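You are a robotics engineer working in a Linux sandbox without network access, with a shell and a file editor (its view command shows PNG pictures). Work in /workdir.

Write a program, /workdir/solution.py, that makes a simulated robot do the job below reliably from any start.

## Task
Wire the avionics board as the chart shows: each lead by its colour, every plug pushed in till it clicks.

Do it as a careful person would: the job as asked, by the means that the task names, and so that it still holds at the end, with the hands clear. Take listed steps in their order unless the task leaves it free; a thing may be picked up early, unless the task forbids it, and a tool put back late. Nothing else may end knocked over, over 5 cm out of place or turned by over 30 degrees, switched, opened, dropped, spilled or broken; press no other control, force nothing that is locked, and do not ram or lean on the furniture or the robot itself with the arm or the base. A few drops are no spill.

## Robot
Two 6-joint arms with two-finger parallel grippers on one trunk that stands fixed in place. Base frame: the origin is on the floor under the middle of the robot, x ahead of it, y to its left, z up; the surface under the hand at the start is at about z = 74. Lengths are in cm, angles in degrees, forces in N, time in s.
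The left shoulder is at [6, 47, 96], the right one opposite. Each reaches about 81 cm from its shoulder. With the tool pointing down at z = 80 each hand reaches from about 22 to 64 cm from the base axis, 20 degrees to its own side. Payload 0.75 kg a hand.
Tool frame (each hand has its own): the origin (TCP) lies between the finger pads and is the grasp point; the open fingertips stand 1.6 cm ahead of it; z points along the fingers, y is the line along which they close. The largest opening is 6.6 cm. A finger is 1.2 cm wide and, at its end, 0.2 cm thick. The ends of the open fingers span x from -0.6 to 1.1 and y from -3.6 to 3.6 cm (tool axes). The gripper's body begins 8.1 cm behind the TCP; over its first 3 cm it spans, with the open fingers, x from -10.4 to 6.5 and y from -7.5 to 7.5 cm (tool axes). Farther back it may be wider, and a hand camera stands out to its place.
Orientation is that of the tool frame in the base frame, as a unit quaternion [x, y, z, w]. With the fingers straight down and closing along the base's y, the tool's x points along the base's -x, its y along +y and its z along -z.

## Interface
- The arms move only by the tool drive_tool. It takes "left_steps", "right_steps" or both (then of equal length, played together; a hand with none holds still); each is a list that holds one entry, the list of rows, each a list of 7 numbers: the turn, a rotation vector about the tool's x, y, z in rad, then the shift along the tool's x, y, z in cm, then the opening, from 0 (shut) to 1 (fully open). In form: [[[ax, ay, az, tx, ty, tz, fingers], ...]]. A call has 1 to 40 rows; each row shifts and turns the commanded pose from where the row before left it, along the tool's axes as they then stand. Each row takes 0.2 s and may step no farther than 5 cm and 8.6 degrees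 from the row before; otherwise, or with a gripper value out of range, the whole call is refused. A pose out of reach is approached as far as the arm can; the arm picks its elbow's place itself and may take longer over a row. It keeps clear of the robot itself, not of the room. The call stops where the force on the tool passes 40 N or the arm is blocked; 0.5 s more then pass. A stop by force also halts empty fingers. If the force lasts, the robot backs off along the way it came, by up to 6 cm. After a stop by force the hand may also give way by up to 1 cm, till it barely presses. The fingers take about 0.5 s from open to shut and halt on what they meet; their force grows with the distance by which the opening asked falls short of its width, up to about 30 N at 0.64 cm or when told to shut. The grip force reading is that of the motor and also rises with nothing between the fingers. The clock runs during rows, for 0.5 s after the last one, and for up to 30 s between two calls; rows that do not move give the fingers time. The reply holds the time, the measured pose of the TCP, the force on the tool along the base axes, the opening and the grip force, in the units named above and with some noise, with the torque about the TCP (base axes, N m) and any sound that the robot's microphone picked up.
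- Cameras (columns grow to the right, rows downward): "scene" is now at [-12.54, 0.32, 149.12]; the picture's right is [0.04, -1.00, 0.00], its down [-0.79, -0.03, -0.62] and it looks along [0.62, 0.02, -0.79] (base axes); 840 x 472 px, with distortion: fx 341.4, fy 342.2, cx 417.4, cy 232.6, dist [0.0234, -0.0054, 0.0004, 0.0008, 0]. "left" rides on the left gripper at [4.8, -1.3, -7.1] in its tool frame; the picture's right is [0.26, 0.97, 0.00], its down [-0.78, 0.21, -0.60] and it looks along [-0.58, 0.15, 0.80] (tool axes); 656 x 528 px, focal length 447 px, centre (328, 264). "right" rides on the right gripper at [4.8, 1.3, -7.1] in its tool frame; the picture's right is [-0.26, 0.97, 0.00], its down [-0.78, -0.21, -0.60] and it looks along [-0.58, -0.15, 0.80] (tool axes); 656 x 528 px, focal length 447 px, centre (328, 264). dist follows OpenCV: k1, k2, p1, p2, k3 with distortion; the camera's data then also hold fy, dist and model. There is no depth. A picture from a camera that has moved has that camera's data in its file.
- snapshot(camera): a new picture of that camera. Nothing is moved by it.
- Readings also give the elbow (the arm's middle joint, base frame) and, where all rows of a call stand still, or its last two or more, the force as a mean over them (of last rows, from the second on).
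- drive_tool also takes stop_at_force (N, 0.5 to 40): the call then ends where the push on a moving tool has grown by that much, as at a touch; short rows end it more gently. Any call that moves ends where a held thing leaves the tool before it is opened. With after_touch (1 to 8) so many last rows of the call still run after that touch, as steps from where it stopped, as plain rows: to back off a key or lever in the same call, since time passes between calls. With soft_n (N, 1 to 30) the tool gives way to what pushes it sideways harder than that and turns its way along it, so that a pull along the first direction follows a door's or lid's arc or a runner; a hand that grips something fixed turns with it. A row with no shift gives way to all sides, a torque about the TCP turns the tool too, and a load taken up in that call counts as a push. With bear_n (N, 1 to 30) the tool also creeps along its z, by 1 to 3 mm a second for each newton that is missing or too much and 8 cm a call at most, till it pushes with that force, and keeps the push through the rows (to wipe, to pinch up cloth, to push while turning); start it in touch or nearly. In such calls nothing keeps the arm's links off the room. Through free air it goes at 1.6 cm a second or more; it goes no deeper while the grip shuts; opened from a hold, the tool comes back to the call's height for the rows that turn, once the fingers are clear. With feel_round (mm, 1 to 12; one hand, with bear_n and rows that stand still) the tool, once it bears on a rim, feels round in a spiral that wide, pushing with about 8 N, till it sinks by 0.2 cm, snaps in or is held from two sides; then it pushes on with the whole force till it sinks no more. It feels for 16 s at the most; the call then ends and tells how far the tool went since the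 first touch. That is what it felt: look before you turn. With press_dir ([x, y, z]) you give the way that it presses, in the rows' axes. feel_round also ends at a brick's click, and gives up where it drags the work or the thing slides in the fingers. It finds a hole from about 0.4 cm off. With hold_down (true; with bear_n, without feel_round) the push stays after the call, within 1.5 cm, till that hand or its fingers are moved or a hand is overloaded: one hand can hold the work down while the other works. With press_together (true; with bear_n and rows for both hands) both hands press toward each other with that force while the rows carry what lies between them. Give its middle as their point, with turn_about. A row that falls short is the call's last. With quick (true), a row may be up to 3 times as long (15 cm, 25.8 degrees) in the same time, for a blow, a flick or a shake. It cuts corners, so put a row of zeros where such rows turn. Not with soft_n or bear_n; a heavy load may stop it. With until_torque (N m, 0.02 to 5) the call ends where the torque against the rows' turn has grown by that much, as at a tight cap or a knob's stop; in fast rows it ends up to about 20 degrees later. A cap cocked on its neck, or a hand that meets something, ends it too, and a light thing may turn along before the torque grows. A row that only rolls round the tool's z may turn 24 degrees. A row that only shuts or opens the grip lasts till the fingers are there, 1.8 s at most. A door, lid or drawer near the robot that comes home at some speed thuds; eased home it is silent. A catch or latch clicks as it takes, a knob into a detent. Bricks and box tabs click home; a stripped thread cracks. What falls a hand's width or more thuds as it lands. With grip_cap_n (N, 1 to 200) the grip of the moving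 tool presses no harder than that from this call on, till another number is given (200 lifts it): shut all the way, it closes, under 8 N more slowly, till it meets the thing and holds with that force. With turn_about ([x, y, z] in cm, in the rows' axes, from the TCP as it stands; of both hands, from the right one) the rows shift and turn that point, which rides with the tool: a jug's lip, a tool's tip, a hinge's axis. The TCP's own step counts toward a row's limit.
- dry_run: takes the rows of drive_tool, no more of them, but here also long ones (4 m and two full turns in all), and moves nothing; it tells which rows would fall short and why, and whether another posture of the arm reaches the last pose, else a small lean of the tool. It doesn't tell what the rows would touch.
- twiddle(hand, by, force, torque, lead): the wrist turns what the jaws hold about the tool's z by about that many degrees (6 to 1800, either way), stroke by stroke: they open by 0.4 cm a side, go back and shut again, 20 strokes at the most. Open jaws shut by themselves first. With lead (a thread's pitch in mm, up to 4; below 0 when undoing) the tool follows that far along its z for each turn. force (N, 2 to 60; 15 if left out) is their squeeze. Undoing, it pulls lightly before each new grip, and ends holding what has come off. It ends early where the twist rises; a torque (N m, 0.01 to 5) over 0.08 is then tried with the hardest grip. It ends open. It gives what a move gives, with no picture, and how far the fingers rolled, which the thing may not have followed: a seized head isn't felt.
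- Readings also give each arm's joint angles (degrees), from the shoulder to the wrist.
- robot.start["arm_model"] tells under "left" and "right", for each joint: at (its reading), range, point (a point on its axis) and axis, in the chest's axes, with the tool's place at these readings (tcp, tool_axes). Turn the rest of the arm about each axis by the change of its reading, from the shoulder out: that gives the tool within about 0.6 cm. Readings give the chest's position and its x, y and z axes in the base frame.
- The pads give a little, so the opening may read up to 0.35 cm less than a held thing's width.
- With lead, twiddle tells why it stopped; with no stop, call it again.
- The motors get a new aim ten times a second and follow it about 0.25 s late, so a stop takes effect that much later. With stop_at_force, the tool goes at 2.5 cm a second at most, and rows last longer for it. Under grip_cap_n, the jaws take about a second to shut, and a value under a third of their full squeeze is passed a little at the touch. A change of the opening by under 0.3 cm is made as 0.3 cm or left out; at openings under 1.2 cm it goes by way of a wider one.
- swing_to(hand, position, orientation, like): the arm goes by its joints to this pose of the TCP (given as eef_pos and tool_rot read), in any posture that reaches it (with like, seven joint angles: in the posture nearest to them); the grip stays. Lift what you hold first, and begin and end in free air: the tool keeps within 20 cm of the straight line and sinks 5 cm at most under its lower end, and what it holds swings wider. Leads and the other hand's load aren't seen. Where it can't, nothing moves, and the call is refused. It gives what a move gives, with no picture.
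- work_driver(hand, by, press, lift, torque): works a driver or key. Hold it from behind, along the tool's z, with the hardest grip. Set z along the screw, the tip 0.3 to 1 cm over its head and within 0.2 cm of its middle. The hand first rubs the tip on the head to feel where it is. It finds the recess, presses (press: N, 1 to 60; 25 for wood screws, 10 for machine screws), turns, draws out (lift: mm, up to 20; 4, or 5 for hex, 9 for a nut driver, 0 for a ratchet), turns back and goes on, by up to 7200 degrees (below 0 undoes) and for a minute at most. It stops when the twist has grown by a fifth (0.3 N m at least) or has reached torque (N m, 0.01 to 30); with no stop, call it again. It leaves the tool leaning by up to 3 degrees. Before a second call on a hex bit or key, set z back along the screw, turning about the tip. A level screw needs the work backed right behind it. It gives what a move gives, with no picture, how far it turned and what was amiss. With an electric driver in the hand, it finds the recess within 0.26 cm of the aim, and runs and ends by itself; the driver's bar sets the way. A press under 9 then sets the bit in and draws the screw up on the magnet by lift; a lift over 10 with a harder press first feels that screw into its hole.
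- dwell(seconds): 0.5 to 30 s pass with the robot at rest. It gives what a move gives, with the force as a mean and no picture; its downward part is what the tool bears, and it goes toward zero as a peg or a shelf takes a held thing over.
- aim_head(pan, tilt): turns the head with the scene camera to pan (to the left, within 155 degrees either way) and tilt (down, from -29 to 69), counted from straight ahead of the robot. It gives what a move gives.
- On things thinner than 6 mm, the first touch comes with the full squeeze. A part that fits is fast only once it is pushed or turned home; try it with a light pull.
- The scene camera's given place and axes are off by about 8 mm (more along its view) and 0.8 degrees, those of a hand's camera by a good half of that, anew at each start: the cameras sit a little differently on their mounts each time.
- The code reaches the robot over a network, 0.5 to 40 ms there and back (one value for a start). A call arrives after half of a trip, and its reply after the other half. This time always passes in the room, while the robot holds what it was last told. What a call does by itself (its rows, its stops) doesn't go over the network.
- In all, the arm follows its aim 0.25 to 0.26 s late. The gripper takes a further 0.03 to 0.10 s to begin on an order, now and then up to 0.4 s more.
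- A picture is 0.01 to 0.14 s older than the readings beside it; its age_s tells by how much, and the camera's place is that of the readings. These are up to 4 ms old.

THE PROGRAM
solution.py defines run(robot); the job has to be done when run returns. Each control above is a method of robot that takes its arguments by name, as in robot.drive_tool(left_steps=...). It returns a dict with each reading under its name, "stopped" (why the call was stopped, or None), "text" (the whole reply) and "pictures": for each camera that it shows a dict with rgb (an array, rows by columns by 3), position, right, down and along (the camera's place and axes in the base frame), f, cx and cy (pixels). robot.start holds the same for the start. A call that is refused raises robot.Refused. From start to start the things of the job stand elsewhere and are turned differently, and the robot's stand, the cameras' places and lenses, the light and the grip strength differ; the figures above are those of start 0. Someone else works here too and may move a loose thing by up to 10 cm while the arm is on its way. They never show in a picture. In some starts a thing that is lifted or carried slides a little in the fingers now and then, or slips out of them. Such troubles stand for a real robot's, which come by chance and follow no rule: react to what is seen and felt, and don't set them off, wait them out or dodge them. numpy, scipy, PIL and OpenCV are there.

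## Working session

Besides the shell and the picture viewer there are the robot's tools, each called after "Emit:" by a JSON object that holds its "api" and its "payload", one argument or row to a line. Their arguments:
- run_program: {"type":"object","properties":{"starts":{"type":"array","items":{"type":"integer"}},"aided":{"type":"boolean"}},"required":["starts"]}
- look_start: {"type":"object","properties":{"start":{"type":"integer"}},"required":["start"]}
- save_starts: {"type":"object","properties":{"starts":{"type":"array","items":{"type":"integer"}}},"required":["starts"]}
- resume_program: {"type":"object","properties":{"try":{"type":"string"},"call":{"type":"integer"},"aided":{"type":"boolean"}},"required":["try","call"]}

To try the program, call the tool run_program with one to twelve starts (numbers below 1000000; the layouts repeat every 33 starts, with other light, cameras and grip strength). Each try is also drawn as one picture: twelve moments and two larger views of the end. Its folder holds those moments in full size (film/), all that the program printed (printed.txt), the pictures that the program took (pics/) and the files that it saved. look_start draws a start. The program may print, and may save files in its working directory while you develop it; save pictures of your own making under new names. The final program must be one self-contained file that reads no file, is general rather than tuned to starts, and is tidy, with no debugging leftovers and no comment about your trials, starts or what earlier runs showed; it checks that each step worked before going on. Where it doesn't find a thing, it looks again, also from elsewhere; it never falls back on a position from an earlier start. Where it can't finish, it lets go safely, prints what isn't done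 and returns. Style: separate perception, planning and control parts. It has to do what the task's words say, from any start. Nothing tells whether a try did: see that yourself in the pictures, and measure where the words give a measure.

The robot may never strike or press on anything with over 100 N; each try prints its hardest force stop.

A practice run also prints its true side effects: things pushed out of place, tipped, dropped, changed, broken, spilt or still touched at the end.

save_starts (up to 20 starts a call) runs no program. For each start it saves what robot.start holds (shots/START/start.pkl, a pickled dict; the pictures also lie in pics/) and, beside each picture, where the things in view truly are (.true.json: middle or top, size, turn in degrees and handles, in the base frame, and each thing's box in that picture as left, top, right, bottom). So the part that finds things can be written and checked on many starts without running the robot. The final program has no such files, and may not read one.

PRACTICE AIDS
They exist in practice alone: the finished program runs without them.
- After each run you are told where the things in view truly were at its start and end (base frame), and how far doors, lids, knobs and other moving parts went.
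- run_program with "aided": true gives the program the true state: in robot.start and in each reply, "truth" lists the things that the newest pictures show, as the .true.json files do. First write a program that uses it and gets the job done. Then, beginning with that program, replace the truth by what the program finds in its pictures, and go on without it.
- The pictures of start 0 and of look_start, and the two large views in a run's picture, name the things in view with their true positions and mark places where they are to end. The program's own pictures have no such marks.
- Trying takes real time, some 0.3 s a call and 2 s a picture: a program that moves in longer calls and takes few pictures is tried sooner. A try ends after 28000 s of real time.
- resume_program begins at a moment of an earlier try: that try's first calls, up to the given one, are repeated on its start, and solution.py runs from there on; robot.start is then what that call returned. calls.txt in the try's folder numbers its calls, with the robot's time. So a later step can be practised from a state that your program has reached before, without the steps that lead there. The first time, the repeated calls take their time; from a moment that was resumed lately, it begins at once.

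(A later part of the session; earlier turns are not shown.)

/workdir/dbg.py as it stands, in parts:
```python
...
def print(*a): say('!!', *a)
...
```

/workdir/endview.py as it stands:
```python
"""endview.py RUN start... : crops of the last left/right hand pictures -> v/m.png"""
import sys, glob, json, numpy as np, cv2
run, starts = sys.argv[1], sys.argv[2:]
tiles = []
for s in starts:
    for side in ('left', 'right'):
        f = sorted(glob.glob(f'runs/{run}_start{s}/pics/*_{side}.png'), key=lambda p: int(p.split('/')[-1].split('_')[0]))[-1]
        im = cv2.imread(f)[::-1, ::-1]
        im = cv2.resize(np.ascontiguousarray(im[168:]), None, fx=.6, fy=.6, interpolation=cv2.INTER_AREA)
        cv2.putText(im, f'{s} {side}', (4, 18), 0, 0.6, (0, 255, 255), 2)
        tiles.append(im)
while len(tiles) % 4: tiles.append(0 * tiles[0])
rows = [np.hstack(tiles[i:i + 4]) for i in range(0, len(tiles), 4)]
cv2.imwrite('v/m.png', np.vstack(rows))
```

```bash
cd /workdir && python endview.py 036 1005 2018 3031 4044 5057 6070 && cp v/m.png v/m1.png && python endview.py 036 7083 8096 9109 10122 11135 12148 && cp v/m.png v/m2.png; tail -5 fake/3.txt; tail -5 fake/20.txt; ps aux | grep -c "fuzz"; ls runs/036_start8096 runs/036_start8096/film; cat runs/036_start8096/printed.txt; cat runs/036_start10122/printed.txt
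```

```text
 1096 c6105   pic 1871 scene
 1096 c6105 LOOK_OVER yellow
 1096 c6105 RECOVER yellow
 1106 c6113 END ['blue', 'yellow'] holds [] {'slip': np.float64(0.04), 'stop': np.float64(0.05), 'pop': np.float64(0.01), 'blind': np.float64(0.0), 'click': np.float64(0.05), 'snag': np.float64(0.0)}
 1106 c6113 !! cpu 3032.101799726486
  587 c6488 LOOK_OVER green
  587 c6488 RECOVER green
  594 c6494 !! Looking the board over: a move was stopped: force
  594 c6494 END ['green'] holds [] {'slip': np.float64(0.0), 'stop': np.float64(0.05), 'pop': np.float64(0.0), 'blind': np.float64(0.4), 'click': np.float64(0.05), 'snag': np.float64(0.0)}
  594 c6494 !! cpu 2956.435824394226
1
runs/036_start8096:
calls.txt
film
film.png
pics
printed.txt
solution.py

runs/036_start8096/film:
00_0s.png
01_35s.png
02_78s.png
03_121s.png
04_154s.png
05_243s.png
06_310s.png
07_432s.png
08_538s.png
09_756s.png
10_884s.png
11_995s.png
purple lead: the hanging plug is not where it can be taken
purple lead: the hanging plug is not where it can be taken
orange lead: the plug slides in the fingers
orange lead: the plug has shifted in the fingers
orange lead: the hanging plug is not where it can be taken
orange lead: the hanging plug is not where it can be taken
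orange lead: the hanging plug is not where it can be taken
```

View /workdir/v/m1.png

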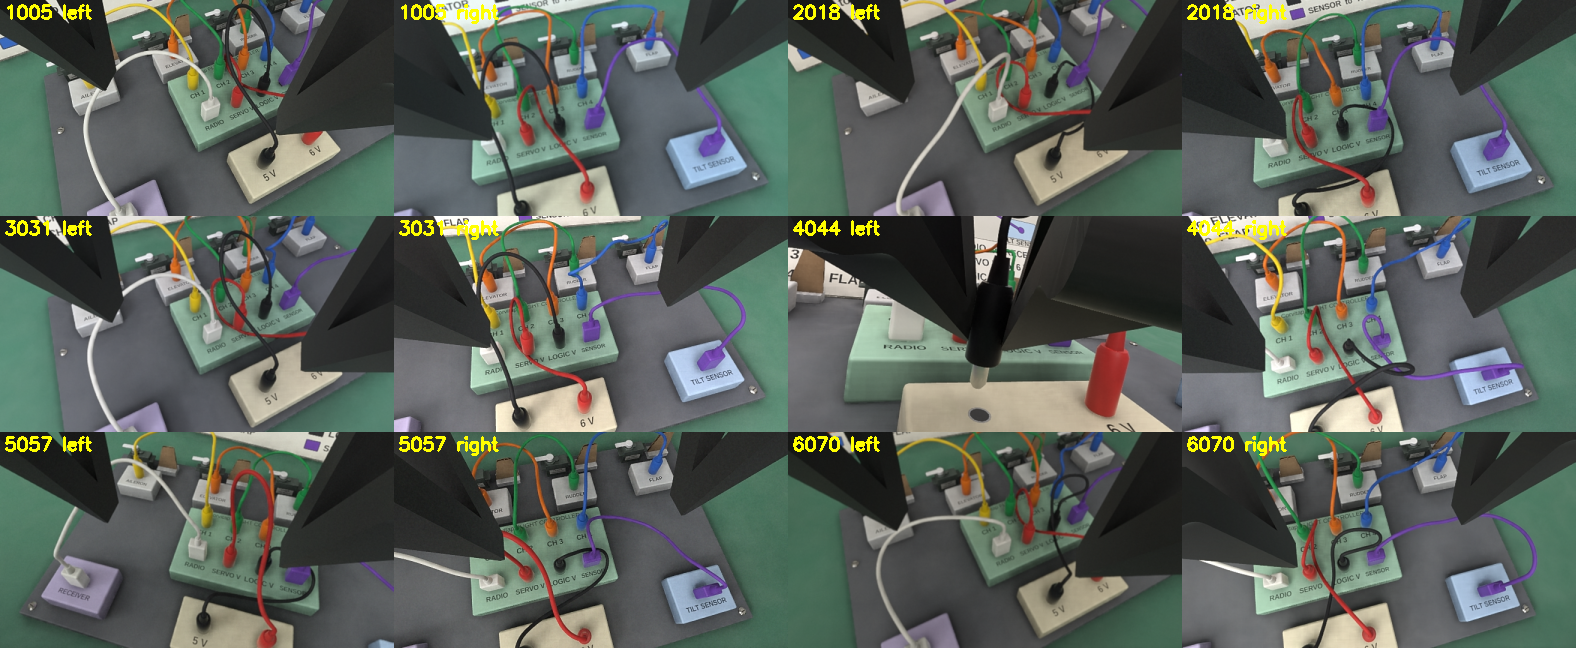

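View /workdir/v/m2.png

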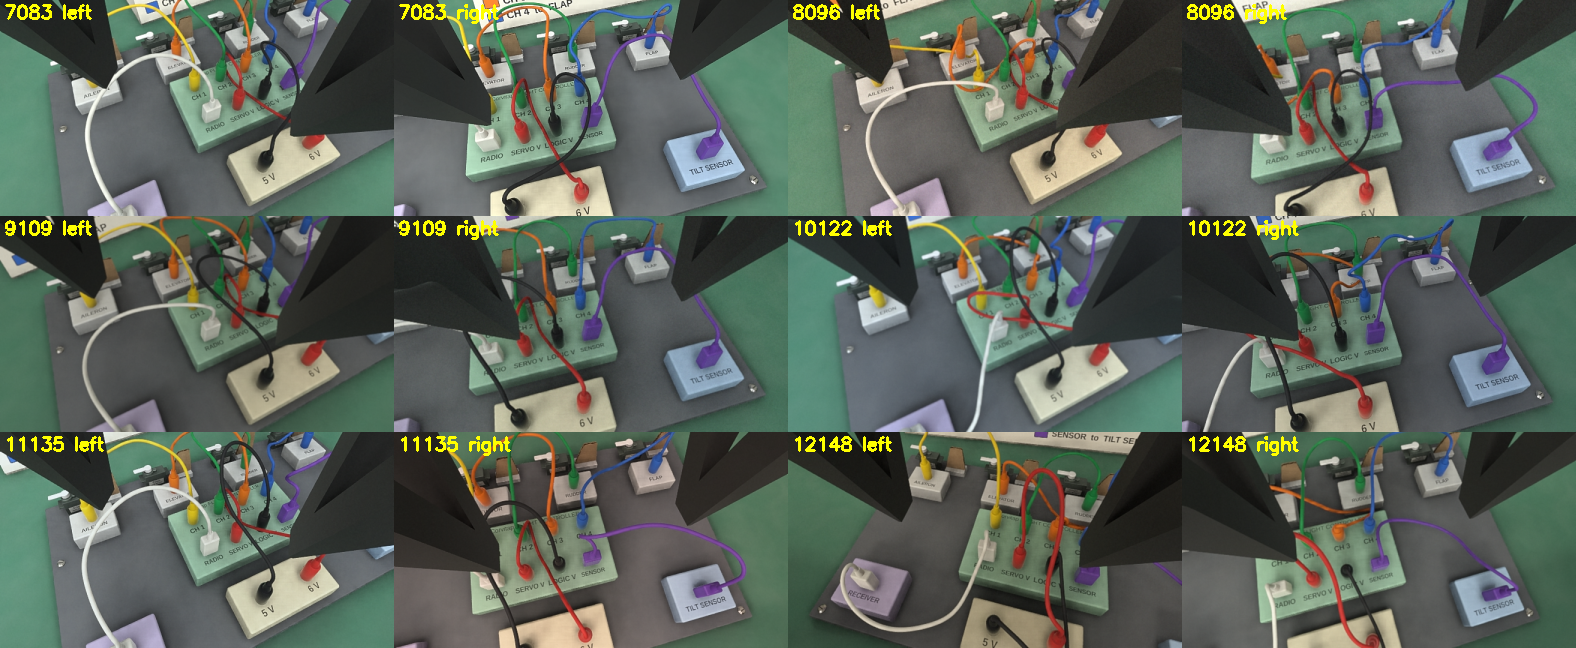

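```bash
cd /workdir && ls runs/036_start4044/film runs/036_start10122/film; python -c "
import cv2,glob
for s in (4044,8096,10122):
    print(cv2.imread(f'runs/036_start{s}/film.png').shape, cv2.imread(sorted(glob.glob(f'runs/036_start{s}/film/*'))[-1]).shape)
"; ls runs/036_start8096/pics | tail -30
```

```text
runs/036_start10122/film:
00_0s.png
01_34s.png
02_83s.png
03_127s.png
04_176s.png
05_252s.png
06_394s.png
07_546s.png
08_724s.png
09_846s.png
10_998s.png
11_1121s.png

runs/036_start4044/film:
00_0s.png
01_41s.png
02_65s.png
03_105s.png
04_151s.png
05_228s.png
06_287s.png
07_399s.png
08_555s.png
09_729s.png
10_818s.png
11_915s.png
(1000, 1280, 3) (400, 640, 3)
(1000, 1280, 3) (400, 640, 3)
(1000, 1280, 3) (400, 640, 3)
534_right.json
534_right.png
548_right.json
548_right.png
550_right.json
550_right.png
552_left.json
552_left.png
554_left.json
554_left.png
560_left.json
560_left.png
564_right.json
564_right.png
566_right.json
566_right.png
569_right.json
569_right.png
572_right.json
572_right.png
576_right.json
576_right.png
579_right.json
579_right.png
591_left.json
591_left.png
613_left.json
613_left.png
616_right.json
616_right.png
```

View /workdir/runs/036_start4044/film.png

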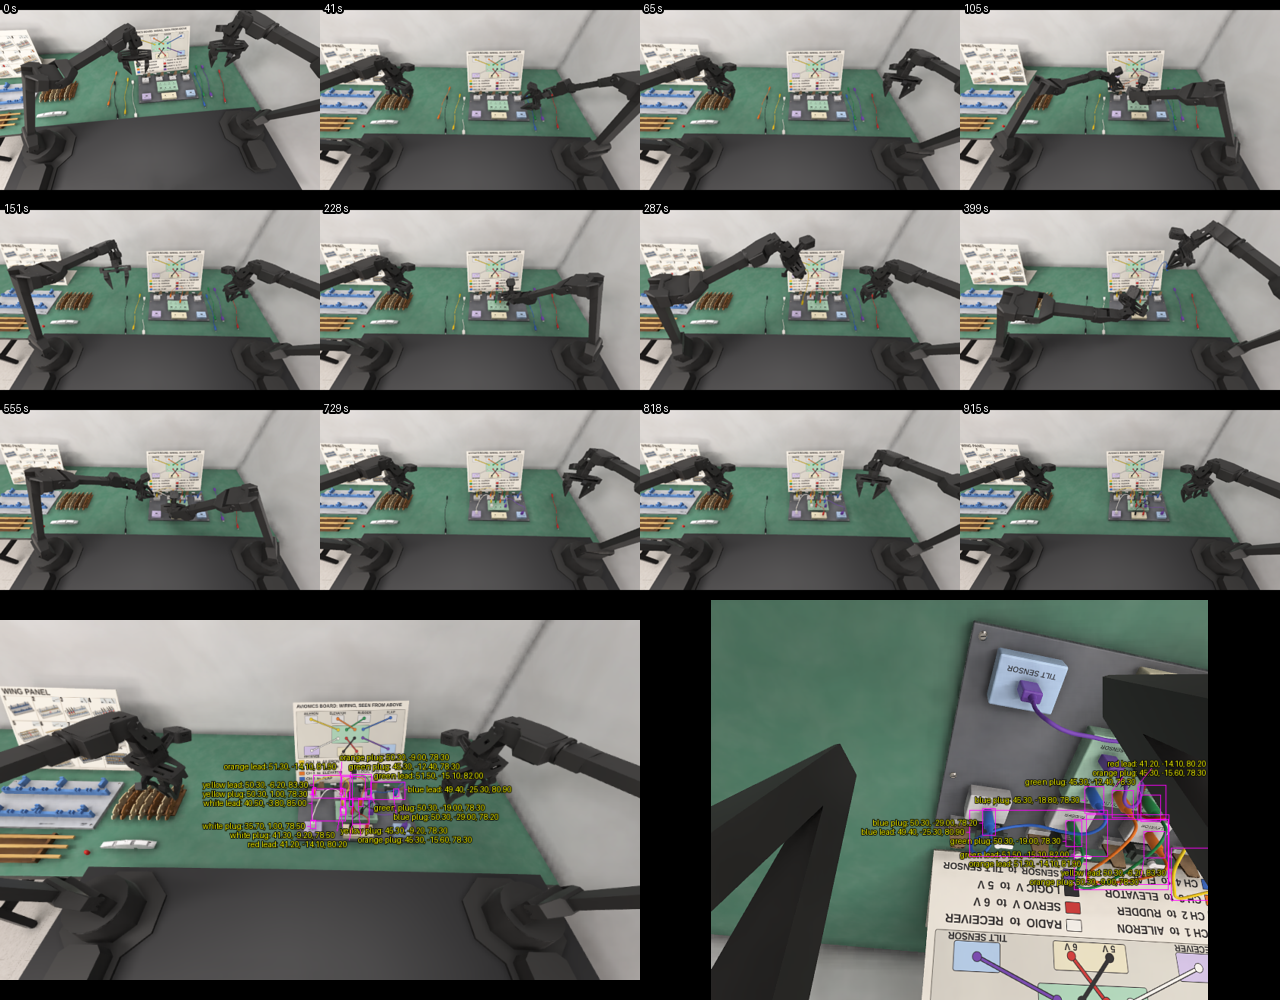

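```bash
cd /workdir && cat lastpics.py; ls runs/036_start4044/pics/*.png | sort -t/ -k4 -n | tail -6; for s in 8096 10122; do echo $s; grep -n -i "snap\|click" runs/036_start$s/calls.txt | head -30; done; head -20 runs/036_start8096/calls.txt
```

```text
import cv2,glob,numpy as np,os,sys
n=int(sys.argv[2]); c=int(sys.argv[3]); sc=float(sys.argv[4])
fs=sorted(glob.glob(f'runs/{sys.argv[1]}/pics/*.png'),key=lambda f:int(os.path.basename(f).split('_')[0]))[-n:]
ims=[cv2.resize(cv2.imread(f)[60:324,256:584],(656,528),interpolation=cv2.INTER_CUBIC) if 'scene' in f else cv2.imread(f)[::-1,::-1] for f in fs]
ims+=[ims[0]*0]*(-len(ims)%c)
cv2.imwrite('v/m.png',cv2.resize(np.vstack([np.hstack(ims[i:i+c]) for i in range(0,len(ims),c)]),None,fx=sc,fy=sc,interpolation=cv2.INTER_AREA))
runs/036_start4044/pics/542_right.png
runs/036_start4044/pics/544_right.png
runs/036_start4044/pics/549_right.png
runs/036_start4044/pics/553_right.png
runs/036_start4044/pics/567_left.png
runs/036_start4044/pics/581_right.png
8096
3:3 3.8 s snapshot
4:4 4.2 s snapshot
6:6 6.6 s snapshot
8:8 9.3 s snapshot
10:10 12.6 s snapshot
12:12 16.8 s snapshot
14:14 19.5 s snapshot
16:16 22.5 s snapshot
18:18 24.8 s snapshot
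20:20 27.6 s snapshot
22:22 30.8 s snapshot
24:24 35.3 s snapshot
26:26 37.9 s snapshot
29:29 43.1 s snapshot
31:31 48.5 s snapshot
33:33 54.5 s snapshot
35:35 59.4 s snapshot
37:37 78.0 s snapshot
39:39 79.7 s snapshot
45:45 85.4 s snapshot
49:49 99.9 s snapshot
51:51 101.4 s snapshot
53:53 103.2 s snapshot
55:55 104.9 s snapshot
60:60 108.8 s snapshot
63:63 115.8 s snapshot
77:77 135.6 s snapshot
92:92 154.2 s snapshot
94:94 160.6 s snapshot
96:96 178.8 s snapshot
10122
3:3 3.8 s snapshot
4:4 4.2 s snapshot
6:6 6.6 s snapshot
8:8 10.1 s snapshot
10:10 14.0 s snapshot
12:12 16.6 s snapshot
14:14 19.7 s snapshot
16:16 22.0 s snapshot
18:18 24.5 s snapshot
20:20 27.7 s snapshot
22:22 32.1 s snapshot
24:24 34.5 s snapshot
27:27 39.8 s snapshot
29:29 44.8 s snapshot
31:31 51.0 s snapshot
33:33 55.8 s snapshot
35:35 61.7 s snapshot
37:37 63.4 s snapshot
43:43 69.0 s snapshot
47:47 83.3 s snapshot
49:49 84.9 s snapshot
52:52 87.8 s snapshot
54:54 89.5 s snapshot
56:56 91.1 s snapshot
59:59 99.2 s snapshot
74:74 120.8 s snapshot
104:104 150.8 s snapshot
108:108 157.5 s snapshot
121:121 169.6 s snapshot
128:128 184.3 s snapshot
1 2.6 s drive_tool
2 3.7 s aim_head
3 3.8 s snapshot
4 4.2 s snapshot
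5 6.6 s drive_tool
6 6.6 s snapshot
7 9.3 s drive_tool
8 9.3 s snapshot
9 12.6 s drive_tool
10 12.6 s snapshot
11 16.8 s drive_tool
12 16.8 s snapshot
13 19.4 s drive_tool
14 19.5 s snapshot
15 22.4 s drive_tool
16 22.5 s snapshot
17 24.7 s drive_tool
18 24.8 s snapshot
19 27.5 s drive_tool
20 27.6 s snapshot
```

```bash
cd /workdir && wc -l src/*.py solution.py && cat src/i_job.py
```

```text
    11 src/0_head.py
   166 src/a_geometry.py
   111 src/b_models.py
   151 src/c_picture.py
   263 src/d_plugs.py
   242 src/e_board.py
   210 src/f_planning.py
   177 src/g_control.py
   719 src/h_skills.py
   255 src/i_job.py
  2305 solution.py
  4610 total

# =============================================================================
# The job
# =============================================================================

@dataclass
class Plan:
    """Which hand plugs into which socket first, and how each hand has to hold the lead for that."""
    cost: float
    side: str
    socket: str
    holds: dict


@dataclass
class Pick:
    """A hand that can take a lying plug, and the lead that lies across its cord, if any."""
    cost: float
    side: str
    sighting: Sighting
    cover: Lead


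class Job(Skills):
    """Decides each next step from what is in the hands and in the sockets.

    Where one hand has to do both ends, the other keeps the second by its cord for that hand to take over.
    That is a gamble if the plug must then hang one particular way round.
    """
    NEW_GRIP_COST, TAKE_OVER_COST, GAMBLE_COST, SWAP_COST, FAIR_GRASP_COST = 25, 12, 8, 2, 30
    MOST_STEPS, MOST_SETBACKS = 40, 10
    # Places to look for a lead, nearest first: x, and the distance aside from the board's middle.
    LOOKOUTS = (((39, 27), (39, 40)), ((27, 22), (27, 42), (54, 27), (54, 44)), ((28, 6), (42, 8), (40, 54)))

    def __init__(self, robot):
        super().__init__(robot)
        self.surveys, self.failed_grasps = {}, []
        self.stalls = self.restarts = 0
        self.failures = dict.fromkeys(CHART, 0)

    def open_sockets(self):
        return [name for name in self.lead.sockets if name not in self.planner.seated]

    # ---- choosing

    def possible_holds(self, side, new):
        """Costed holds: the new ones that the hand could take, and the one of their kind that it has."""
        present = self.holds.get(side)
        kept = [(0, present)] if present and present.by_cord == new[0].by_cord and not present.spoilt else []
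        return kept + [(self.NEW_GRIP_COST * bool(present), hold) for hold in new]

    def fitting_holds(self, side, socket, seated):
        """The new holds with which a hand can get at a socket, each with its cost."""
        options = [self.easiest_seating(side, socket, [(0, new)], seated)[:2] for new in self.new_holds()]
        return [option for option in options if option[0] < np.inf]

    def easiest_seating(self, side, socket, holds, seated):
        """The cheapest of the costed holds for a socket: cost, hold and stance."""
        options = ((cost + stance.cost, hold, stance) for cost, hold in holds for stance in self.seatings(side, socket, hold.grip, seated))
        return cheapest(options) or (np.inf, None, None)

    def plan(self):
        options = []
        lower = min(SIDES, key=lambda side: self.hands.tool(side)[2, 3] if side in self.holds else 0)
        for (socket, second), side in product(permutations(self.lead.sockets), SIDES):
            other, then = OTHER[side], {**self.planner.seated, socket: self.lead.plug}
            cost, hold, stance = self.easiest_seating(side, socket, self.possible_holds(side, self.new_holds()), self.planner.seated)
            if stance is None:
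                continue
            cost += self.SWAP_COST * (side != lower)
            shared = self.easiest_seating(other, second, self.possible_holds(other, self.new_holds()), then)[:2]
            again = self.fitting_holds(side, second, then) if shared[0] > self.TAKE_OVER_COST else []
            gamble = self.GAMBLE_COST * (1 + 4 * self.restarts) * (len(again) < len(self.new_holds()))
            alone = [(self.TAKE_OVER_COST + gamble + more + extra, cord)
                     for more, _ in again for extra, cord in self.possible_holds(other, self.new_holds(by_cord=True))]
            options += [(cost + more, stance, socket, {side: hold, other: helping}) for more, helping in (shared, *alone)]
        best = Plan(np.inf, None, None, None)
        for cost, stance, socket, holds in sorted(options, key=first):
            if cost < best.cost:
                cost += min(waiting for waiting, _ in self.waiting_places(OTHER[stance.side], holds, stance))
                if cost < best.cost:
                    best = Plan(cost, stance.side, socket, holds)
        if best.cost == np.inf:
            raise Setback("the hands can't get at the sockets")
        return best

    def lying_options(self, picture):
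        for sighting in lying_plugs(picture, self.lead, self.calibration.board()):
            run, cover = follow_cord(picture, self.lead, sighting)
            failures = sum(np.linalg.norm(place - sighting.middle) < 2 for place in self.failed_grasps)
            doubt = 40 * ramp(sighting.mark, 0.9, 0.6) + 12 * ramp(clutter(picture, self.lead, sighting), 0.15, 0.3) + 12 * failures
            doubt += 6 * ramp(run, 20, 5) if cover else 25 * ramp(run, 6, 3)
            for side in SIDES:
                cost = doubt + min(grasp[0] for grasp in self.table_grasps(side, sighting))
                yield Pick(cost, side, sighting, cover if sighting.mark > 0.85 else None)

    def search(self):
        """The ways to pick the lead up, cheapest first. It looks farther afield only while none is fair."""
        picks = []
        for places in self.LOOKOUTS:
            for lookout in product(SIDES, places):
                if lookout not in self.surveys:
                    self.surveys[lookout] = self.survey(lookout[0], *lookout[1])
                if self.surveys[lookout] is not None:
                    picks += self.lying_options(self.surveys[lookout])
            picks.sort(key=lambda pick: pick.cost)
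            if picks and picks[0].cost < self.FAIR_GRASP_COST:
                break
        return picks

    def goes_first(self, cover):
        """A lead with round plugs rolls far when one is drawn from under it, so it is taken before that one."""
        return cover.plug.round and not self.failures[cover] and not any(name in self.planner.seated for name in cover.sockets)

    def fetch(self, passed=()):
        """Finds the lead, or turns to one that lies across it, and takes the plug that is easiest to get at."""
        picks = self.search()
        for pick in picks:
            if pick.cover and pick.cover not in passed and self.goes_first(pick.cover):
                passed, self.lead = (*passed, self.lead), pick.cover
                return self.fetch(passed)
        if not picks or picks[0].cost == np.inf:
            raise Setback("the lead lies out of reach" if picks else "the lead is not to be seen")
        self.surveys = {lookout: picture for lookout, picture in self.surveys.items() if lookout[0] != picks[0].side}
        self.failed_grasps.append(picks[0].sighting.middle)
        self.take_from_table(picks[0].side, picks[0].sighting)

    # ---- doing

    def start_afresh(self):
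        """Pulls out the end that is seated, to have the whole lead in hand again."""
        socket = next(name for name in self.lead.sockets if name in self.planner.seated)
        others = {name: plug for name, plug in self.planner.seated.items() if name != socket}
        best = cheapest(self.easiest_seating(side, socket, [(0, new) for new in self.new_holds()], others)
                        for side in SIDES if side not in self.holds)
        if best is None:
            return self.lay_down() if self.holds else self.give_up()
        self.restarts += 1
        self.unplug(socket, *best[1:])

    @staticmethod
    def give_up():
        raise Setback("the hands can't get at the sockets")

    def finish_second_end(self, socket):
        """With one end seated. A hand that has only the cord passes the plug under its fingers to the other."""
        for side, hold in self.holds.items():
            if hold.by_cord and OTHER[side] in self.holds:
                self.let_go(side)
                return self.rest(side)
        for side, hold in self.holds.items():
            if self.stalls < 3 and hold.by_cord:
                wanted = self.fitting_holds(OTHER[side], socket, self.planner.seated)
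                if wanted:
                    return self.pass_loose_plug(side, wanted)
            elif self.stalls < 3 and not hold.spoilt and self.easiest_seating(side, socket, [(0, hold)], self.planner.seated)[1]:
                return self.plug_in(side, socket)
        self.start_afresh()

    def next_step(self):
        self.check_holds()
        sockets = self.open_sockets()
        if len(sockets) == 1:
            return self.finish_second_end(sockets[0])
        if not self.holds:
            return self.fetch()
        plan = self.plan()
        if len(self.holds) == 1:
            holder = next(iter(self.holds))
            return self.lay_down() if self.stalls > 3 else self.pass_loose_plug(holder, [(0, plan.holds[OTHER[holder]])])
        for side in reversed(list(self.holds)):
            if plan.holds[side] is not self.holds[side] or (self.stalls > 2 and side == plan.side):
                return self.release_end(side)
        self.plug_in(plan.side, plan.socket)

    def recover(self):
        """Takes the push off, and gets the empty hands out of the way."""
        self.surveys.clear()
        for side in SIDES:
            self.hands.relax(side)
        self.forget_lost_holds()
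        for side in SIDES:
            if side not in self.holds:
                self.hands.set_gap(side, max(self.arms[side].gap, 2))
                if self.hands.tool(side)[2, 3] < self.rest_pose(side)[2, 3] - 3:
                    self.back_off(side)
                self.rest(side)

    def wire(self, lead):
        """Plugs in both ends of a lead, or of one that has to go before it."""
        self.lead, self.failed_grasps = lead, []
        self.stalls, self.restarts, setbacks, shaken = 0, 0, 0, False
        for _ in range(self.MOST_STEPS):
            self.planner.whim = min(6, 2 * self.stalls)
            try:
                if shaken:
                    shaken = False
                    self.recover()
                if not self.open_sockets() or setbacks > self.MOST_SETBACKS or (self.stalls > 4 and not self.holds):
                    break
                self.next_step()
                self.stalls = 0
            except Setback as setback:
                print(f"{self.lead.colour} lead: {setback}")
                self.stalls, setbacks, shaken = self.stalls + 1, setbacks + 1, True
        self.empty_hands()
        self.failures[self.lead] += bool(self.open_sockets())

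    def empty_hands(self):
        self.planner.whim = 0
        try:
            self.lay_down()
        except Setback:
            for side in self.holds:
                self.hands.set_gap(side, 3)
            self.holds.clear()

    def unfinished(self):
        return [lead for lead in CHART if any(name not in self.planner.seated for name in lead.sockets)]

    def look_over(self):
        """Clears the hands away, and forgets the plugs that turn out to be no longer in their sockets."""
        try:
            self.recover()
            for side in SIDES:
                for name in self.open_holes(side):
                    del self.planner.seated[name]
        except Setback as setback:
            print(f"Looking the board over: {setback}")

    def wire_all(self):
        """Takes the leads in their order. One that is heard to come out is put right at once, one that fails at the end."""
        for _ in range(2 * len(CHART)):
            leads, pops = [lead for lead in self.unfinished() if self.failures[lead] < 2], self.hands.pops
            if not leads:
                return
            self.wire(min(leads, key=self.failures.get))
            if self.hands.pops > pops or len(leads) == 1:
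                self.look_over()


def run(robot):
    job = Job(robot)
    for _ in range(3):
        try:
            job.get_ready()
            break
        except Setback as setback:
            print(f"Getting ready: {setback}")
    else:
        print("Not done: no lead is plugged in.")
        return
    job.wire_all()
    for lead in job.unfinished():
        print(f"Not done: the {lead.colour} lead.")
```

```bash
cd /workdir && sed -n 1,380p src/h_skills.py
```

```text
# =============================================================================
# Skills: looking about, taking hold, pushing home
# =============================================================================

@dataclass
class Hold:
    """How a hand has its end of the lead.

    That is the plug's pose in the tool's frame, whether it has only the cord, by how many degrees the far plug
    turned out to be twisted when it hung free, and whether the plug has shifted too far to be pushed home.
    """
    grip: np.ndarray
    by_cord: bool = False
    twist: float = 0.0
    spoilt: bool = False

    @property
    def across(self):
        return abs(self.grip[1, 0]) > 0.7

    def cord_end(self):
        return PINCH if self.by_cord else carry(self.grip, CORD_END)

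    def free_length(self):
        return CORD_LENGTH - (CORD_END[2] - CORD_GRIP[2]) * self.by_cord

    def width(self, plug):
        return CORD_WIDTH if self.by_cord else plug.thickness if self.across else plug.width

    def overhang(self):
        """How far the fingertips stand out past the plug's shoulder, where they would meet the socket first."""
        return carry(inverse(self.grip), np.vstack(finger_parts(0)) * [1, 0, 1])[:, 2].max()

    def upright_tool(self, cord_end, azimuth):
        """The tool's pose that has the plug point down, with the cord leaving the hold at a place."""
        axes = upright((0, 0, 0), azimuth) @ inverse(pose(frame_along(self.grip[:3, 2], [0, 1, 0]), self.grip[:3, 3]))
        return shifted(axes, cord_end - carry(axes, self.cord_end()))


def facing(plug_pose, azimuth):
    """A round plug's pose, rolled to suit a hand that comes along the azimuth."""
    return pose(frame_along(plug_pose[:3, 2], heading(azimuth + 90)), plug_pose[:3, 3])


def flipped(plug_pose):
    return plug_pose @ pose(rotation(np.pi * UP))


def roll_between(plug_pose, other):
    """By how many degrees another hanging flat plug is turned, within a quarter turn either way."""
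    return (azimuth_of(other[:3, 1]) - azimuth_of(plug_pose[:3, 1]) + 90) % 180 - 90


class Skills:
    """The single steps of the job. Each checks its own outcome and raises Setback if it failed."""

    def __init__(self, robot):
        self.robot, self.hands = robot, Hands(robot)
        self.calibration, self.arms = self.hands.calibration, self.hands.arms
        self.planner, self.lead, self.holds = None, None, {}

    # ---- getting about

    def stance_now(self, side):
        tool, arm = self.hands.tool(side), self.arms[side]
        return Stance(side, tool, arm.q, self.planner.balls(side, tool, arm.q, arm.gap), 0.0)

    def anchors(self):
        return [self.calibration.socket(name) - CORD_END for name in self.lead.sockets if name in self.planner.seated]

    def overstretch(self, tools):
        if not self.holds:
            return 0
        ends = [carry(tools[side], hold.cord_end()) for side, hold in self.holds.items()] + self.anchors()
        length = min(hold.free_length() for hold in self.holds.values())
        return max((np.linalg.norm(a - b) - (length - 2) for a, b in permutations(ends, 2)), default=0)

    def detours(self, sides):
        """Readings with the hands above the board, each to its own side."""
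        board = self.calibration.board()[:3, 3]
        for height, back, azimuth in product((20, 13), (4, 10), (60, 30)):
            stances = [self.planner.stance(side, pose(tool_axes(-azimuth * OUTWARD[side], 40), board + [-back, 7.5 * OUTWARD[side], height]), 2)
                       for side in sides]
            if all(stance.cost < np.inf for stance in stances):
                yield {stance.side: stance.q for stance in stances}

    def travel(self, tools, **options):
        """Takes hands to true poses by a free way."""
        goals = {side: self.hands.readings_for(side, tool) for side, tool in tools.items()}
        goals = {side: q for side, q in goals.items() if abs(q - self.arms[side].q).max() > np.radians(1.5)}
        if not goals:
            return
        legs = self.planner.route({side: arm.q for side, arm in self.arms.items()}, goals,
                                  {side: arm.gap for side, arm in self.arms.items()}, self.overstretch, self.detours(goals))
        if legs is None:
            raise Setback("no free way for the " + " and the ".join(goals) + " hand")
        for ends, lift in legs:
            self.hands.sweep(ends, lift, **options)
            self.check_holds()

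    @staticmethod
    def rest_pose(side):
        return pose(tool_axes(-25 * OUTWARD[side], 0), (30, 36 * OUTWARD[side], 100))

    def rest(self, *sides):
        self.travel({side: self.rest_pose(side) for side in sides})

    def viewing(self, side, target, axes, distance, dip=0.0):
        """Tool pose from which the camera sees a target at a distance, dip degrees under the picture's middle."""
        spot = carry(self.calibration.mount(side), distance * np.array([0, -np.sin(np.radians(dip)), np.cos(np.radians(dip))]))
        return pose(axes, target - axes @ spot)

    # ---- the board

    def find_board(self):
        for pan, tilt in ((0, 50), (-10, 44), (8, 56)):
            self.hands.absorb(self.robot.aim_head(pan=pan, tilt=tilt))
            picture = Picture(self.hands.snapshot("scene"))
            found = locate_board(picture, USUAL_TABLE_Z)
            if found is not None:
                self.calibration.place_board(found[0], found[1], USUAL_TABLE_Z + SOCKET_HEIGHT, found[2])
                return locate_table(picture, USUAL_TABLE_Z)
        raise Setback("the board is not to be seen")

    def measure_mount(self, side):
        for turn in (0, 25, -25, 50):
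            if turn:
                self.travel({side: self.rest_pose(side) @ pose(rotation(UP * np.radians(turn)))})
            found = fit_fingers(Picture(self.hands.snapshot(side)), self.calibration.mounts[side], self.arms[side].gap)
            if found:
                return self.calibration.place_camera(side, *found)
        raise Setback(f"the {side} camera doesn't show its fingertips")

    def study_board(self, side):
        """Looks at the board from several sides, which calibrates the arm."""
        middle, views, gains = self.calibration.board()[:3, 3], 0, []
        radial = azimuth_of(middle - self.arms[side].chain.shoulder)
        for turn, tilt, distance, dip in ((0, -5, 30, 0), (50, -15, 24, 0), (40, 42, 22, 16), (-35, 42, 22, 16), (-30, 5, 22, 0)):
            axes = tool_axes(radial + turn * OUTWARD[side], tilt)
            stance = best_stance(
                self.planner.stance(side, self.viewing(side, middle + [-back, aside * OUTWARD[side], 0], axes, distance, dip), FULL_GAP)
                for back in (0, 3) for aside in (2, 6, 10))
            if stance:
                self.travel({side: stance.tool})
                picture = self.hands.look(side)
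                if self.calibration.observe(side, self.arms[side].q, picture, self.planner.free_sockets(), dark_spots(picture), 5):
                    views += 1
                    gains.append(colour_gains(picture, self.calibration.board()))
        gains = [g for g in gains if g is not None]
        if views < 3 or not gains:
            raise Setback(f"the {side} camera doesn't show the sockets")
        self.hands.gains[side] = self.hands.gains[side] * np.median(gains, 0)

    def get_ready(self):
        for side in SIDES:
            self.arms[side].opening = 1.0
        self.hands.sweep({side: self.hands.readings_for(side, self.rest_pose(side)) for side in SIDES}, lift=3)
        self.planner = Planner(self.calibration, self.find_board())
        for side in SIDES:
            self.measure_mount(side)
            self.study_board(side)
            self.rest(side)

    # ---- taking a lead from the table

    def survey(self, side, x, aside):
        """A picture from above of a place on the table, aside from the board's middle; None if the arm can't take one."""
        target = np.array([x, self.calibration.board()[1, 3] + OUTWARD[side] * aside, self.planner.table_z])
        stance = best_stance(
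            self.planner.stance(side, self.viewing(side, target, tool_axes(turn * OUTWARD[side], tilt), 36), FULL_GAP)
            for turn in (10, -10, -30) for tilt in (-30, -20, -10, 0, 10))
        if stance is None:
            return None
        self.arms[side].opening = 1.0
        self.travel({side: stance.tool, OTHER[side]: self.rest_pose(OTHER[side])})
        return self.hands.look(side)

    def level_tool(self, plug_pose, grip, floor_z):
        """The tool's pose above a lying plug for a grip, with the fingertips clear of the floor."""
        tool = min((T @ inverse(grip) for T in (plug_pose, flipped(plug_pose))), key=lambda T: T[2, 2])
        return shifted(tool, UP * max(0.0, floor_z + 0.08 - carry(tool, np.vstack(finger_parts(0)))[:, 2].min()))

    def table_grasps(self, side, sighting, shift=0.0, rise=0.0):
        """Costed ways to take a lying plug, shift nearer its pin and rise higher than usual: the grip and the tool's pose."""
        plug, on_edge = self.lead.plug, lies_on_edge(self.lead.plug, sighting.pose)
        lying = lying_pose(sighting.middle, sighting.pose[:3, 2], on_edge)
        for slant, extra in ((SLANT, 0), (70, 16), (90, 14), (110, 18)):
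            grip = grip_pose((PLUG_GRIP if slant == SLANT else MIDDLE) + [0, 0, shift], slant, on_edge)
            tool = self.level_tool(lying, grip, sighting.middle[2] - (plug.width if on_edge else plug.thickness) / 2 + rise)
            cost = extra + sum(self.planner.stance(side, shifted(tool, UP * up), plug.width + 1.3).cost for up in (0, 6)) / 2
            yield cost, shifted(grip, (lying[:3, 3] - (tool @ grip)[:3, 3]) @ tool[:3, :3]), tool

    def look_down_on(self, side, sighting, height, margin, doubt):
        """Brings the open hand to a height over a lying plug. Gives its picture, and where the plug lies in that."""
        grasp = cheapest(self.table_grasps(side, sighting))
        if grasp is None:
            raise Setback("the plug lies out of reach")
        self.arms[side].opening = (self.lead.plug.width + 2 * margin) / FULL_GAP
        if height > 3:
            self.travel({side: shifted(grasp[2], UP * height), OTHER[side]: self.rest_pose(OTHER[side])})
        else:
            self.hands.move(side, shifted(grasp[2], UP * height))
        picture, wider = self.hands.look(side), lying_doubt(lies_on_edge(self.lead.plug, sighting.pose), 0.5, 1.2, 16, 10)
        seen = find_plug(picture, self.lead, Sighting(sighting.pose, doubt), [wider], 0.68)
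        if seen is None:
            raise Setback("the plug isn't where it was")
        return picture, seen

    def take_from_table(self, side, sighting):
        on_edge = lies_on_edge(self.lead.plug, sighting.pose)
        height_doubt, lean_doubt = (0.25, 3) if floor_depth(self.calibration.board(), sighting.middle) == SOCKET_HEIGHT else (0.8, 10)
        picture, rough = self.look_down_on(side, sighting, 6, 1.25, lying_doubt(on_edge, height_doubt, 1.2, 8, lean_doubt))
        shift, margin, rise = clear_grip(picture, self.lead, rough)
        _, fine = self.look_down_on(side, rough, 2, FINGER_MARGIN, lying_doubt(on_edge, 0.15, 0.3, 4, 3))
        _, grip, tool = cheapest(self.table_grasps(side, fine, shift, rise)) or cheapest(self.table_grasps(side, rough))
        if margin < FINGER_MARGIN:
            self.hands.set_gap(side, self.lead.plug.width + 2 * margin)
        self.hands.settle(side, shifted(tool, UP * 1.2), PINCH, 0.3 * margin, 2)
        self.hands.move(side, tool, speed=5)
        if self.arms[side].wrench[2] < TOUCH:
            self.hands.settle(side, tool, PINCH, 0.2, 1)
        self.close_on(side, Hold(inverse(self.hands.tool(side)) @ tool @ grip))
        self.hands.move(side, shifted(self.hands.tool(side), UP * 6), speed=6)
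        self.measure_hold(side, self.hands.look(side))

    # ---- what is in hand

    def new_holds(self, by_cord=False):
        if by_cord:
            return [Hold(grip_pose(CORD_GRIP, CORD_SLANT), by_cord)]
        return [Hold(shifted(grip_pose(PLUG_GRIP, SLANT, across), TIPWARD)) for across in ([False] if self.lead.plug.round else [False, True])]

    def has_hold(self, side, hold):
        width = hold.width(self.lead.plug)
        return width - (0.33 if hold.by_cord else 0.3) < self.arms[side].gap < width + (0.15 if hold.by_cord else 0.02)

    def forget_lost_holds(self):
        """Gives the hands whose fingers have closed on nothing since they took hold."""
        lost = [side for side, hold in self.holds.items()
                if self.arms[side].gap < hold.width(self.lead.plug) - (0.33 if hold.by_cord else 0.45)]
        for side in lost:
            del self.holds[side]
        return lost

    def check_holds(self):
        for side in self.forget_lost_holds():
            raise Setback(f"the lead has slipped from the {side} hand")

    def close_on(self, side, hold):
        """Shuts a hand. A flat plug may turn between the fingers as they meet it."""
        hold.grip[1, 3] = 0
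        self.hands.set_gap(side, 0)
        for result in (hold, Hold(hold.grip @ pose(rotation(UP * np.pi / 2)), hold.by_cord)):
            if self.has_hold(side, result):
                self.holds[side] = result
                return
        gap = self.arms[side].gap
        self.hands.set_gap(side, self.lead.plug.width + 1.3)
        raise Setback(f"the {side} fingers closed to {gap:.2f} cm")

    def measure_hold(self, side, picture, least=0.55):
        """Updates where the plug sits in the fingers. Tells whether the picture showed it."""
        self.check_holds()
        hold, tool = self.holds[side], self.hands.tool(side)
        square = pose(frame_along(hold.grip[:3, 2] * [1, 0, 1], [0, 1, 0]), hold.grip[:3, 3] * [1, 0, 1])
        if hold.across:
            square = square @ pose(rotation(UP * np.pi / 2))
        doubts = [spread((0.04, shift, shift), (turn, 1.5, 1.5)) if hold.across else spread((shift, 0.04, shift), (1.5, turn, 1.5))
                  for shift, turn in ((0.25, 4), (0.4, 12), (0.8, 28))]
        seen = find_plug(picture, self.lead, Sighting(tool @ square, doubts[0]), doubts[1:], least)
        if seen:
            hold.grip = inverse(tool) @ seen.pose
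        return seen is not None

    @staticmethod
    def drawn_back(tool, share=1.0):
        return shifted(tool, share * (1.5 * UP - 3.5 * tool[:3, 2]))

    def back_off(self, side):
        """Draws an empty hand back along its fingers, so that cords slip off them, till it is over those on the board."""
        tool, other = self.drawn_back(self.hands.tool(side)), self.stance_now(OTHER[side])
        self.hands.move(side, tool, speed=10)
        if tool[2, 3] < self.calibration.board()[2, 3] + 9:
            ways = [shifted(tool, up * UP - back * tool[:3, 2]) for up, back in ((3, 4.5), (4.5, 2.5), (6, 0))]
            best = cheapest((self.planner.stance(side, way, 2, [other]).cost + 4 * k, way) for k, way in enumerate(ways))
            if best:
                self.hands.move(side, best[1], speed=12)
            if np.linalg.norm(self.arms[side].wrench[:3]) > SNAG and tool[2, 0] < -0.5:
                self.unhook(side, tool)

    def unhook(self, side, low):
        """Frees a camera that has caught under a cord: goes down again and rises with the hand level, so that the cord slides off."""
        other, options = self.stance_now(OTHER[side]), []
        for turn, tilt in product((0, -20, 20), (80, 70)):
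            way = [pose(tool_axes(azimuth_of(low[:3, 2]) + turn, tilt), low[:3, 3] + up * UP) for up in (3.5, 12)]
            options.append((sum(self.planner.stance(side, tool, 2, [other]).cost for tool in way) + 0.1 * abs(turn) - tilt, way))
        best = cheapest(options)
        if best:
            self.hands.settle(side, shifted(low, UP), PINCH, 0.5, 2)
            for tool in best[1]:
                self.hands.move(side, tool, speed=10)

    def let_go(self, side):
        hold = self.holds.pop(side)
        self.hands.set_gap(side, hold.width(self.lead.plug) + (2 if hold.by_cord else 0.8))
        self.back_off(side)

    # ---- from hand to hand

    def loose_plug(self, tool, hold):
        """Where the plug should hang that is neither held nor seated: the far one, or the one under a hold on the cord."""
        plug = tool @ hold.grip
        middle = carry(plug, MIDDLE) if self.anchors() else hanging_from(carry(tool, hold.cord_end()), -plug[:3, 2], hold.free_length())
        return upright(middle + UP * MIDDLE[2], azimuth_of(plug[:3, 1]) - 90 + hold.twist)

    def hanging_grasps(self, side, plug_pose, wanted, others, azimuths):
        """Stances in which a hand would have a hanging plug by the wanted hold."""
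        any_side = self.lead.plug.round or wanted.by_cord
        for plug in [facing(plug_pose, a) for a in azimuths] if any_side else [plug_pose, flipped(plug_pose)]:
            tool = plug @ inverse(wanted.grip)
            stance = self.planner.stance(side, tool, 4, others)
            if stance.cost < np.inf:
                stance.cost += self.planner.stance(side, self.stand_off(tool, 8), 4, others).cost / 2
            yield stance

    @staticmethod
    def stand_off(tool, distance):
        return shifted(tool, distance * (0.25 * UP - unit(tool[:3, 2] * [1, 1, 0])))

    def offering_poses(self, holder):
        """Tool poses that have the loose plug hang over the board."""
        hold, board, anchors = self.holds[holder], self.calibration.board()[:3, 3], self.anchors()
        if anchors:
            for bearing, (radius, height), azimuth in product(range(90, 271, 30), ((9, 10), (5, 12)), range(20, 121, 20)):
                yield hold.upright_tool(anchors[0] + radius * heading(bearing) + height * UP, -azimuth * OUTWARD[holder])
        else:
            for back, aside, azimuth in product((4, 9), (-5, 2, 9), range(-20, 101, 20)):
                axes = pose(tool_axes(-azimuth * OUTWARD[holder], 30))
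                place = np.array([max(30, board[0] - back), board[1] + aside, board[2] + 15])
                yield shifted(axes, place - carry(self.loose_plug(axes, hold), MIDDLE))

    def entanglement(self, grasp, holding_tool):
        """Cost of taking a plug with the cord from the seated end near the hand, or running back under it."""
        cost = 0.0
        for anchor in self.anchors():
            cord = np.column_stack([np.linspace(anchor, holding_tool[:3, 3], 8)[:6], np.zeros(6)])
            bearing = angle_between((anchor - grasp.tool[:3, 3]) * [1, 1, 0], grasp.tool[:3, 2] * [1, 1, 0])
            cost += 2 * ramp(gap_between(grasp.balls, cord), 3, -1) + 10 * ramp(bearing, 100, 150)
        return cost

    def meeting(self, holder, wanted):
        """Tool poses for the hand that has the lead, and for the other on the loose plug by one of the costed holds."""
        hold, taker, options = self.holds[holder], OTHER[holder], []
        azimuths = -OUTWARD[taker] * np.arange(0, 101, 20)
        for tool in self.offering_poses(holder):
            stance = self.planner.stance(holder, tool, hold.width(self.lead.plug))
            if stance.cost < 15:
                options += [(cost + stance.cost + grasp.cost + self.entanglement(grasp, tool), tool, grasp.tool)
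                            for cost, new in wanted
                            for grasp in self.hanging_grasps(taker, self.loose_plug(tool, hold), new, [stance], azimuths)
                            if grasp.cost < np.inf]
        best = cheapest(options)
        if best is None:
            raise Setback("no place to pass the lead")
        return best[1:]

    def hoist(self, side, goal):
        """Lifts the lead to the goal's height, as near above where it lies as the arm can."""
        now = self.hands.tool(side)
        back = -(now @ self.holds[side].grip)[:3, 2] * [1, 1, 0]
        options = []
        for ahead, share, tilt in product((0, 8, 16), (0, 0.3, 0.6), (0, 15, 30)):
            place = (1 - share) * (now[:3, 3] + ahead * back) + share * goal[:3, 3]
            tool = pose(tool_axes(azimuth_of(now[:3, 1]) - 90, tilt), (*place[:2], goal[2, 3]))
            options.append((self.planner.stance(side, tool, 1.2).cost + 10 * share - 0.1 * ahead, tool))
        best = cheapest(options)
        if best:
            self.travel({side: best[1]}, speed=12, smooth=True)
```

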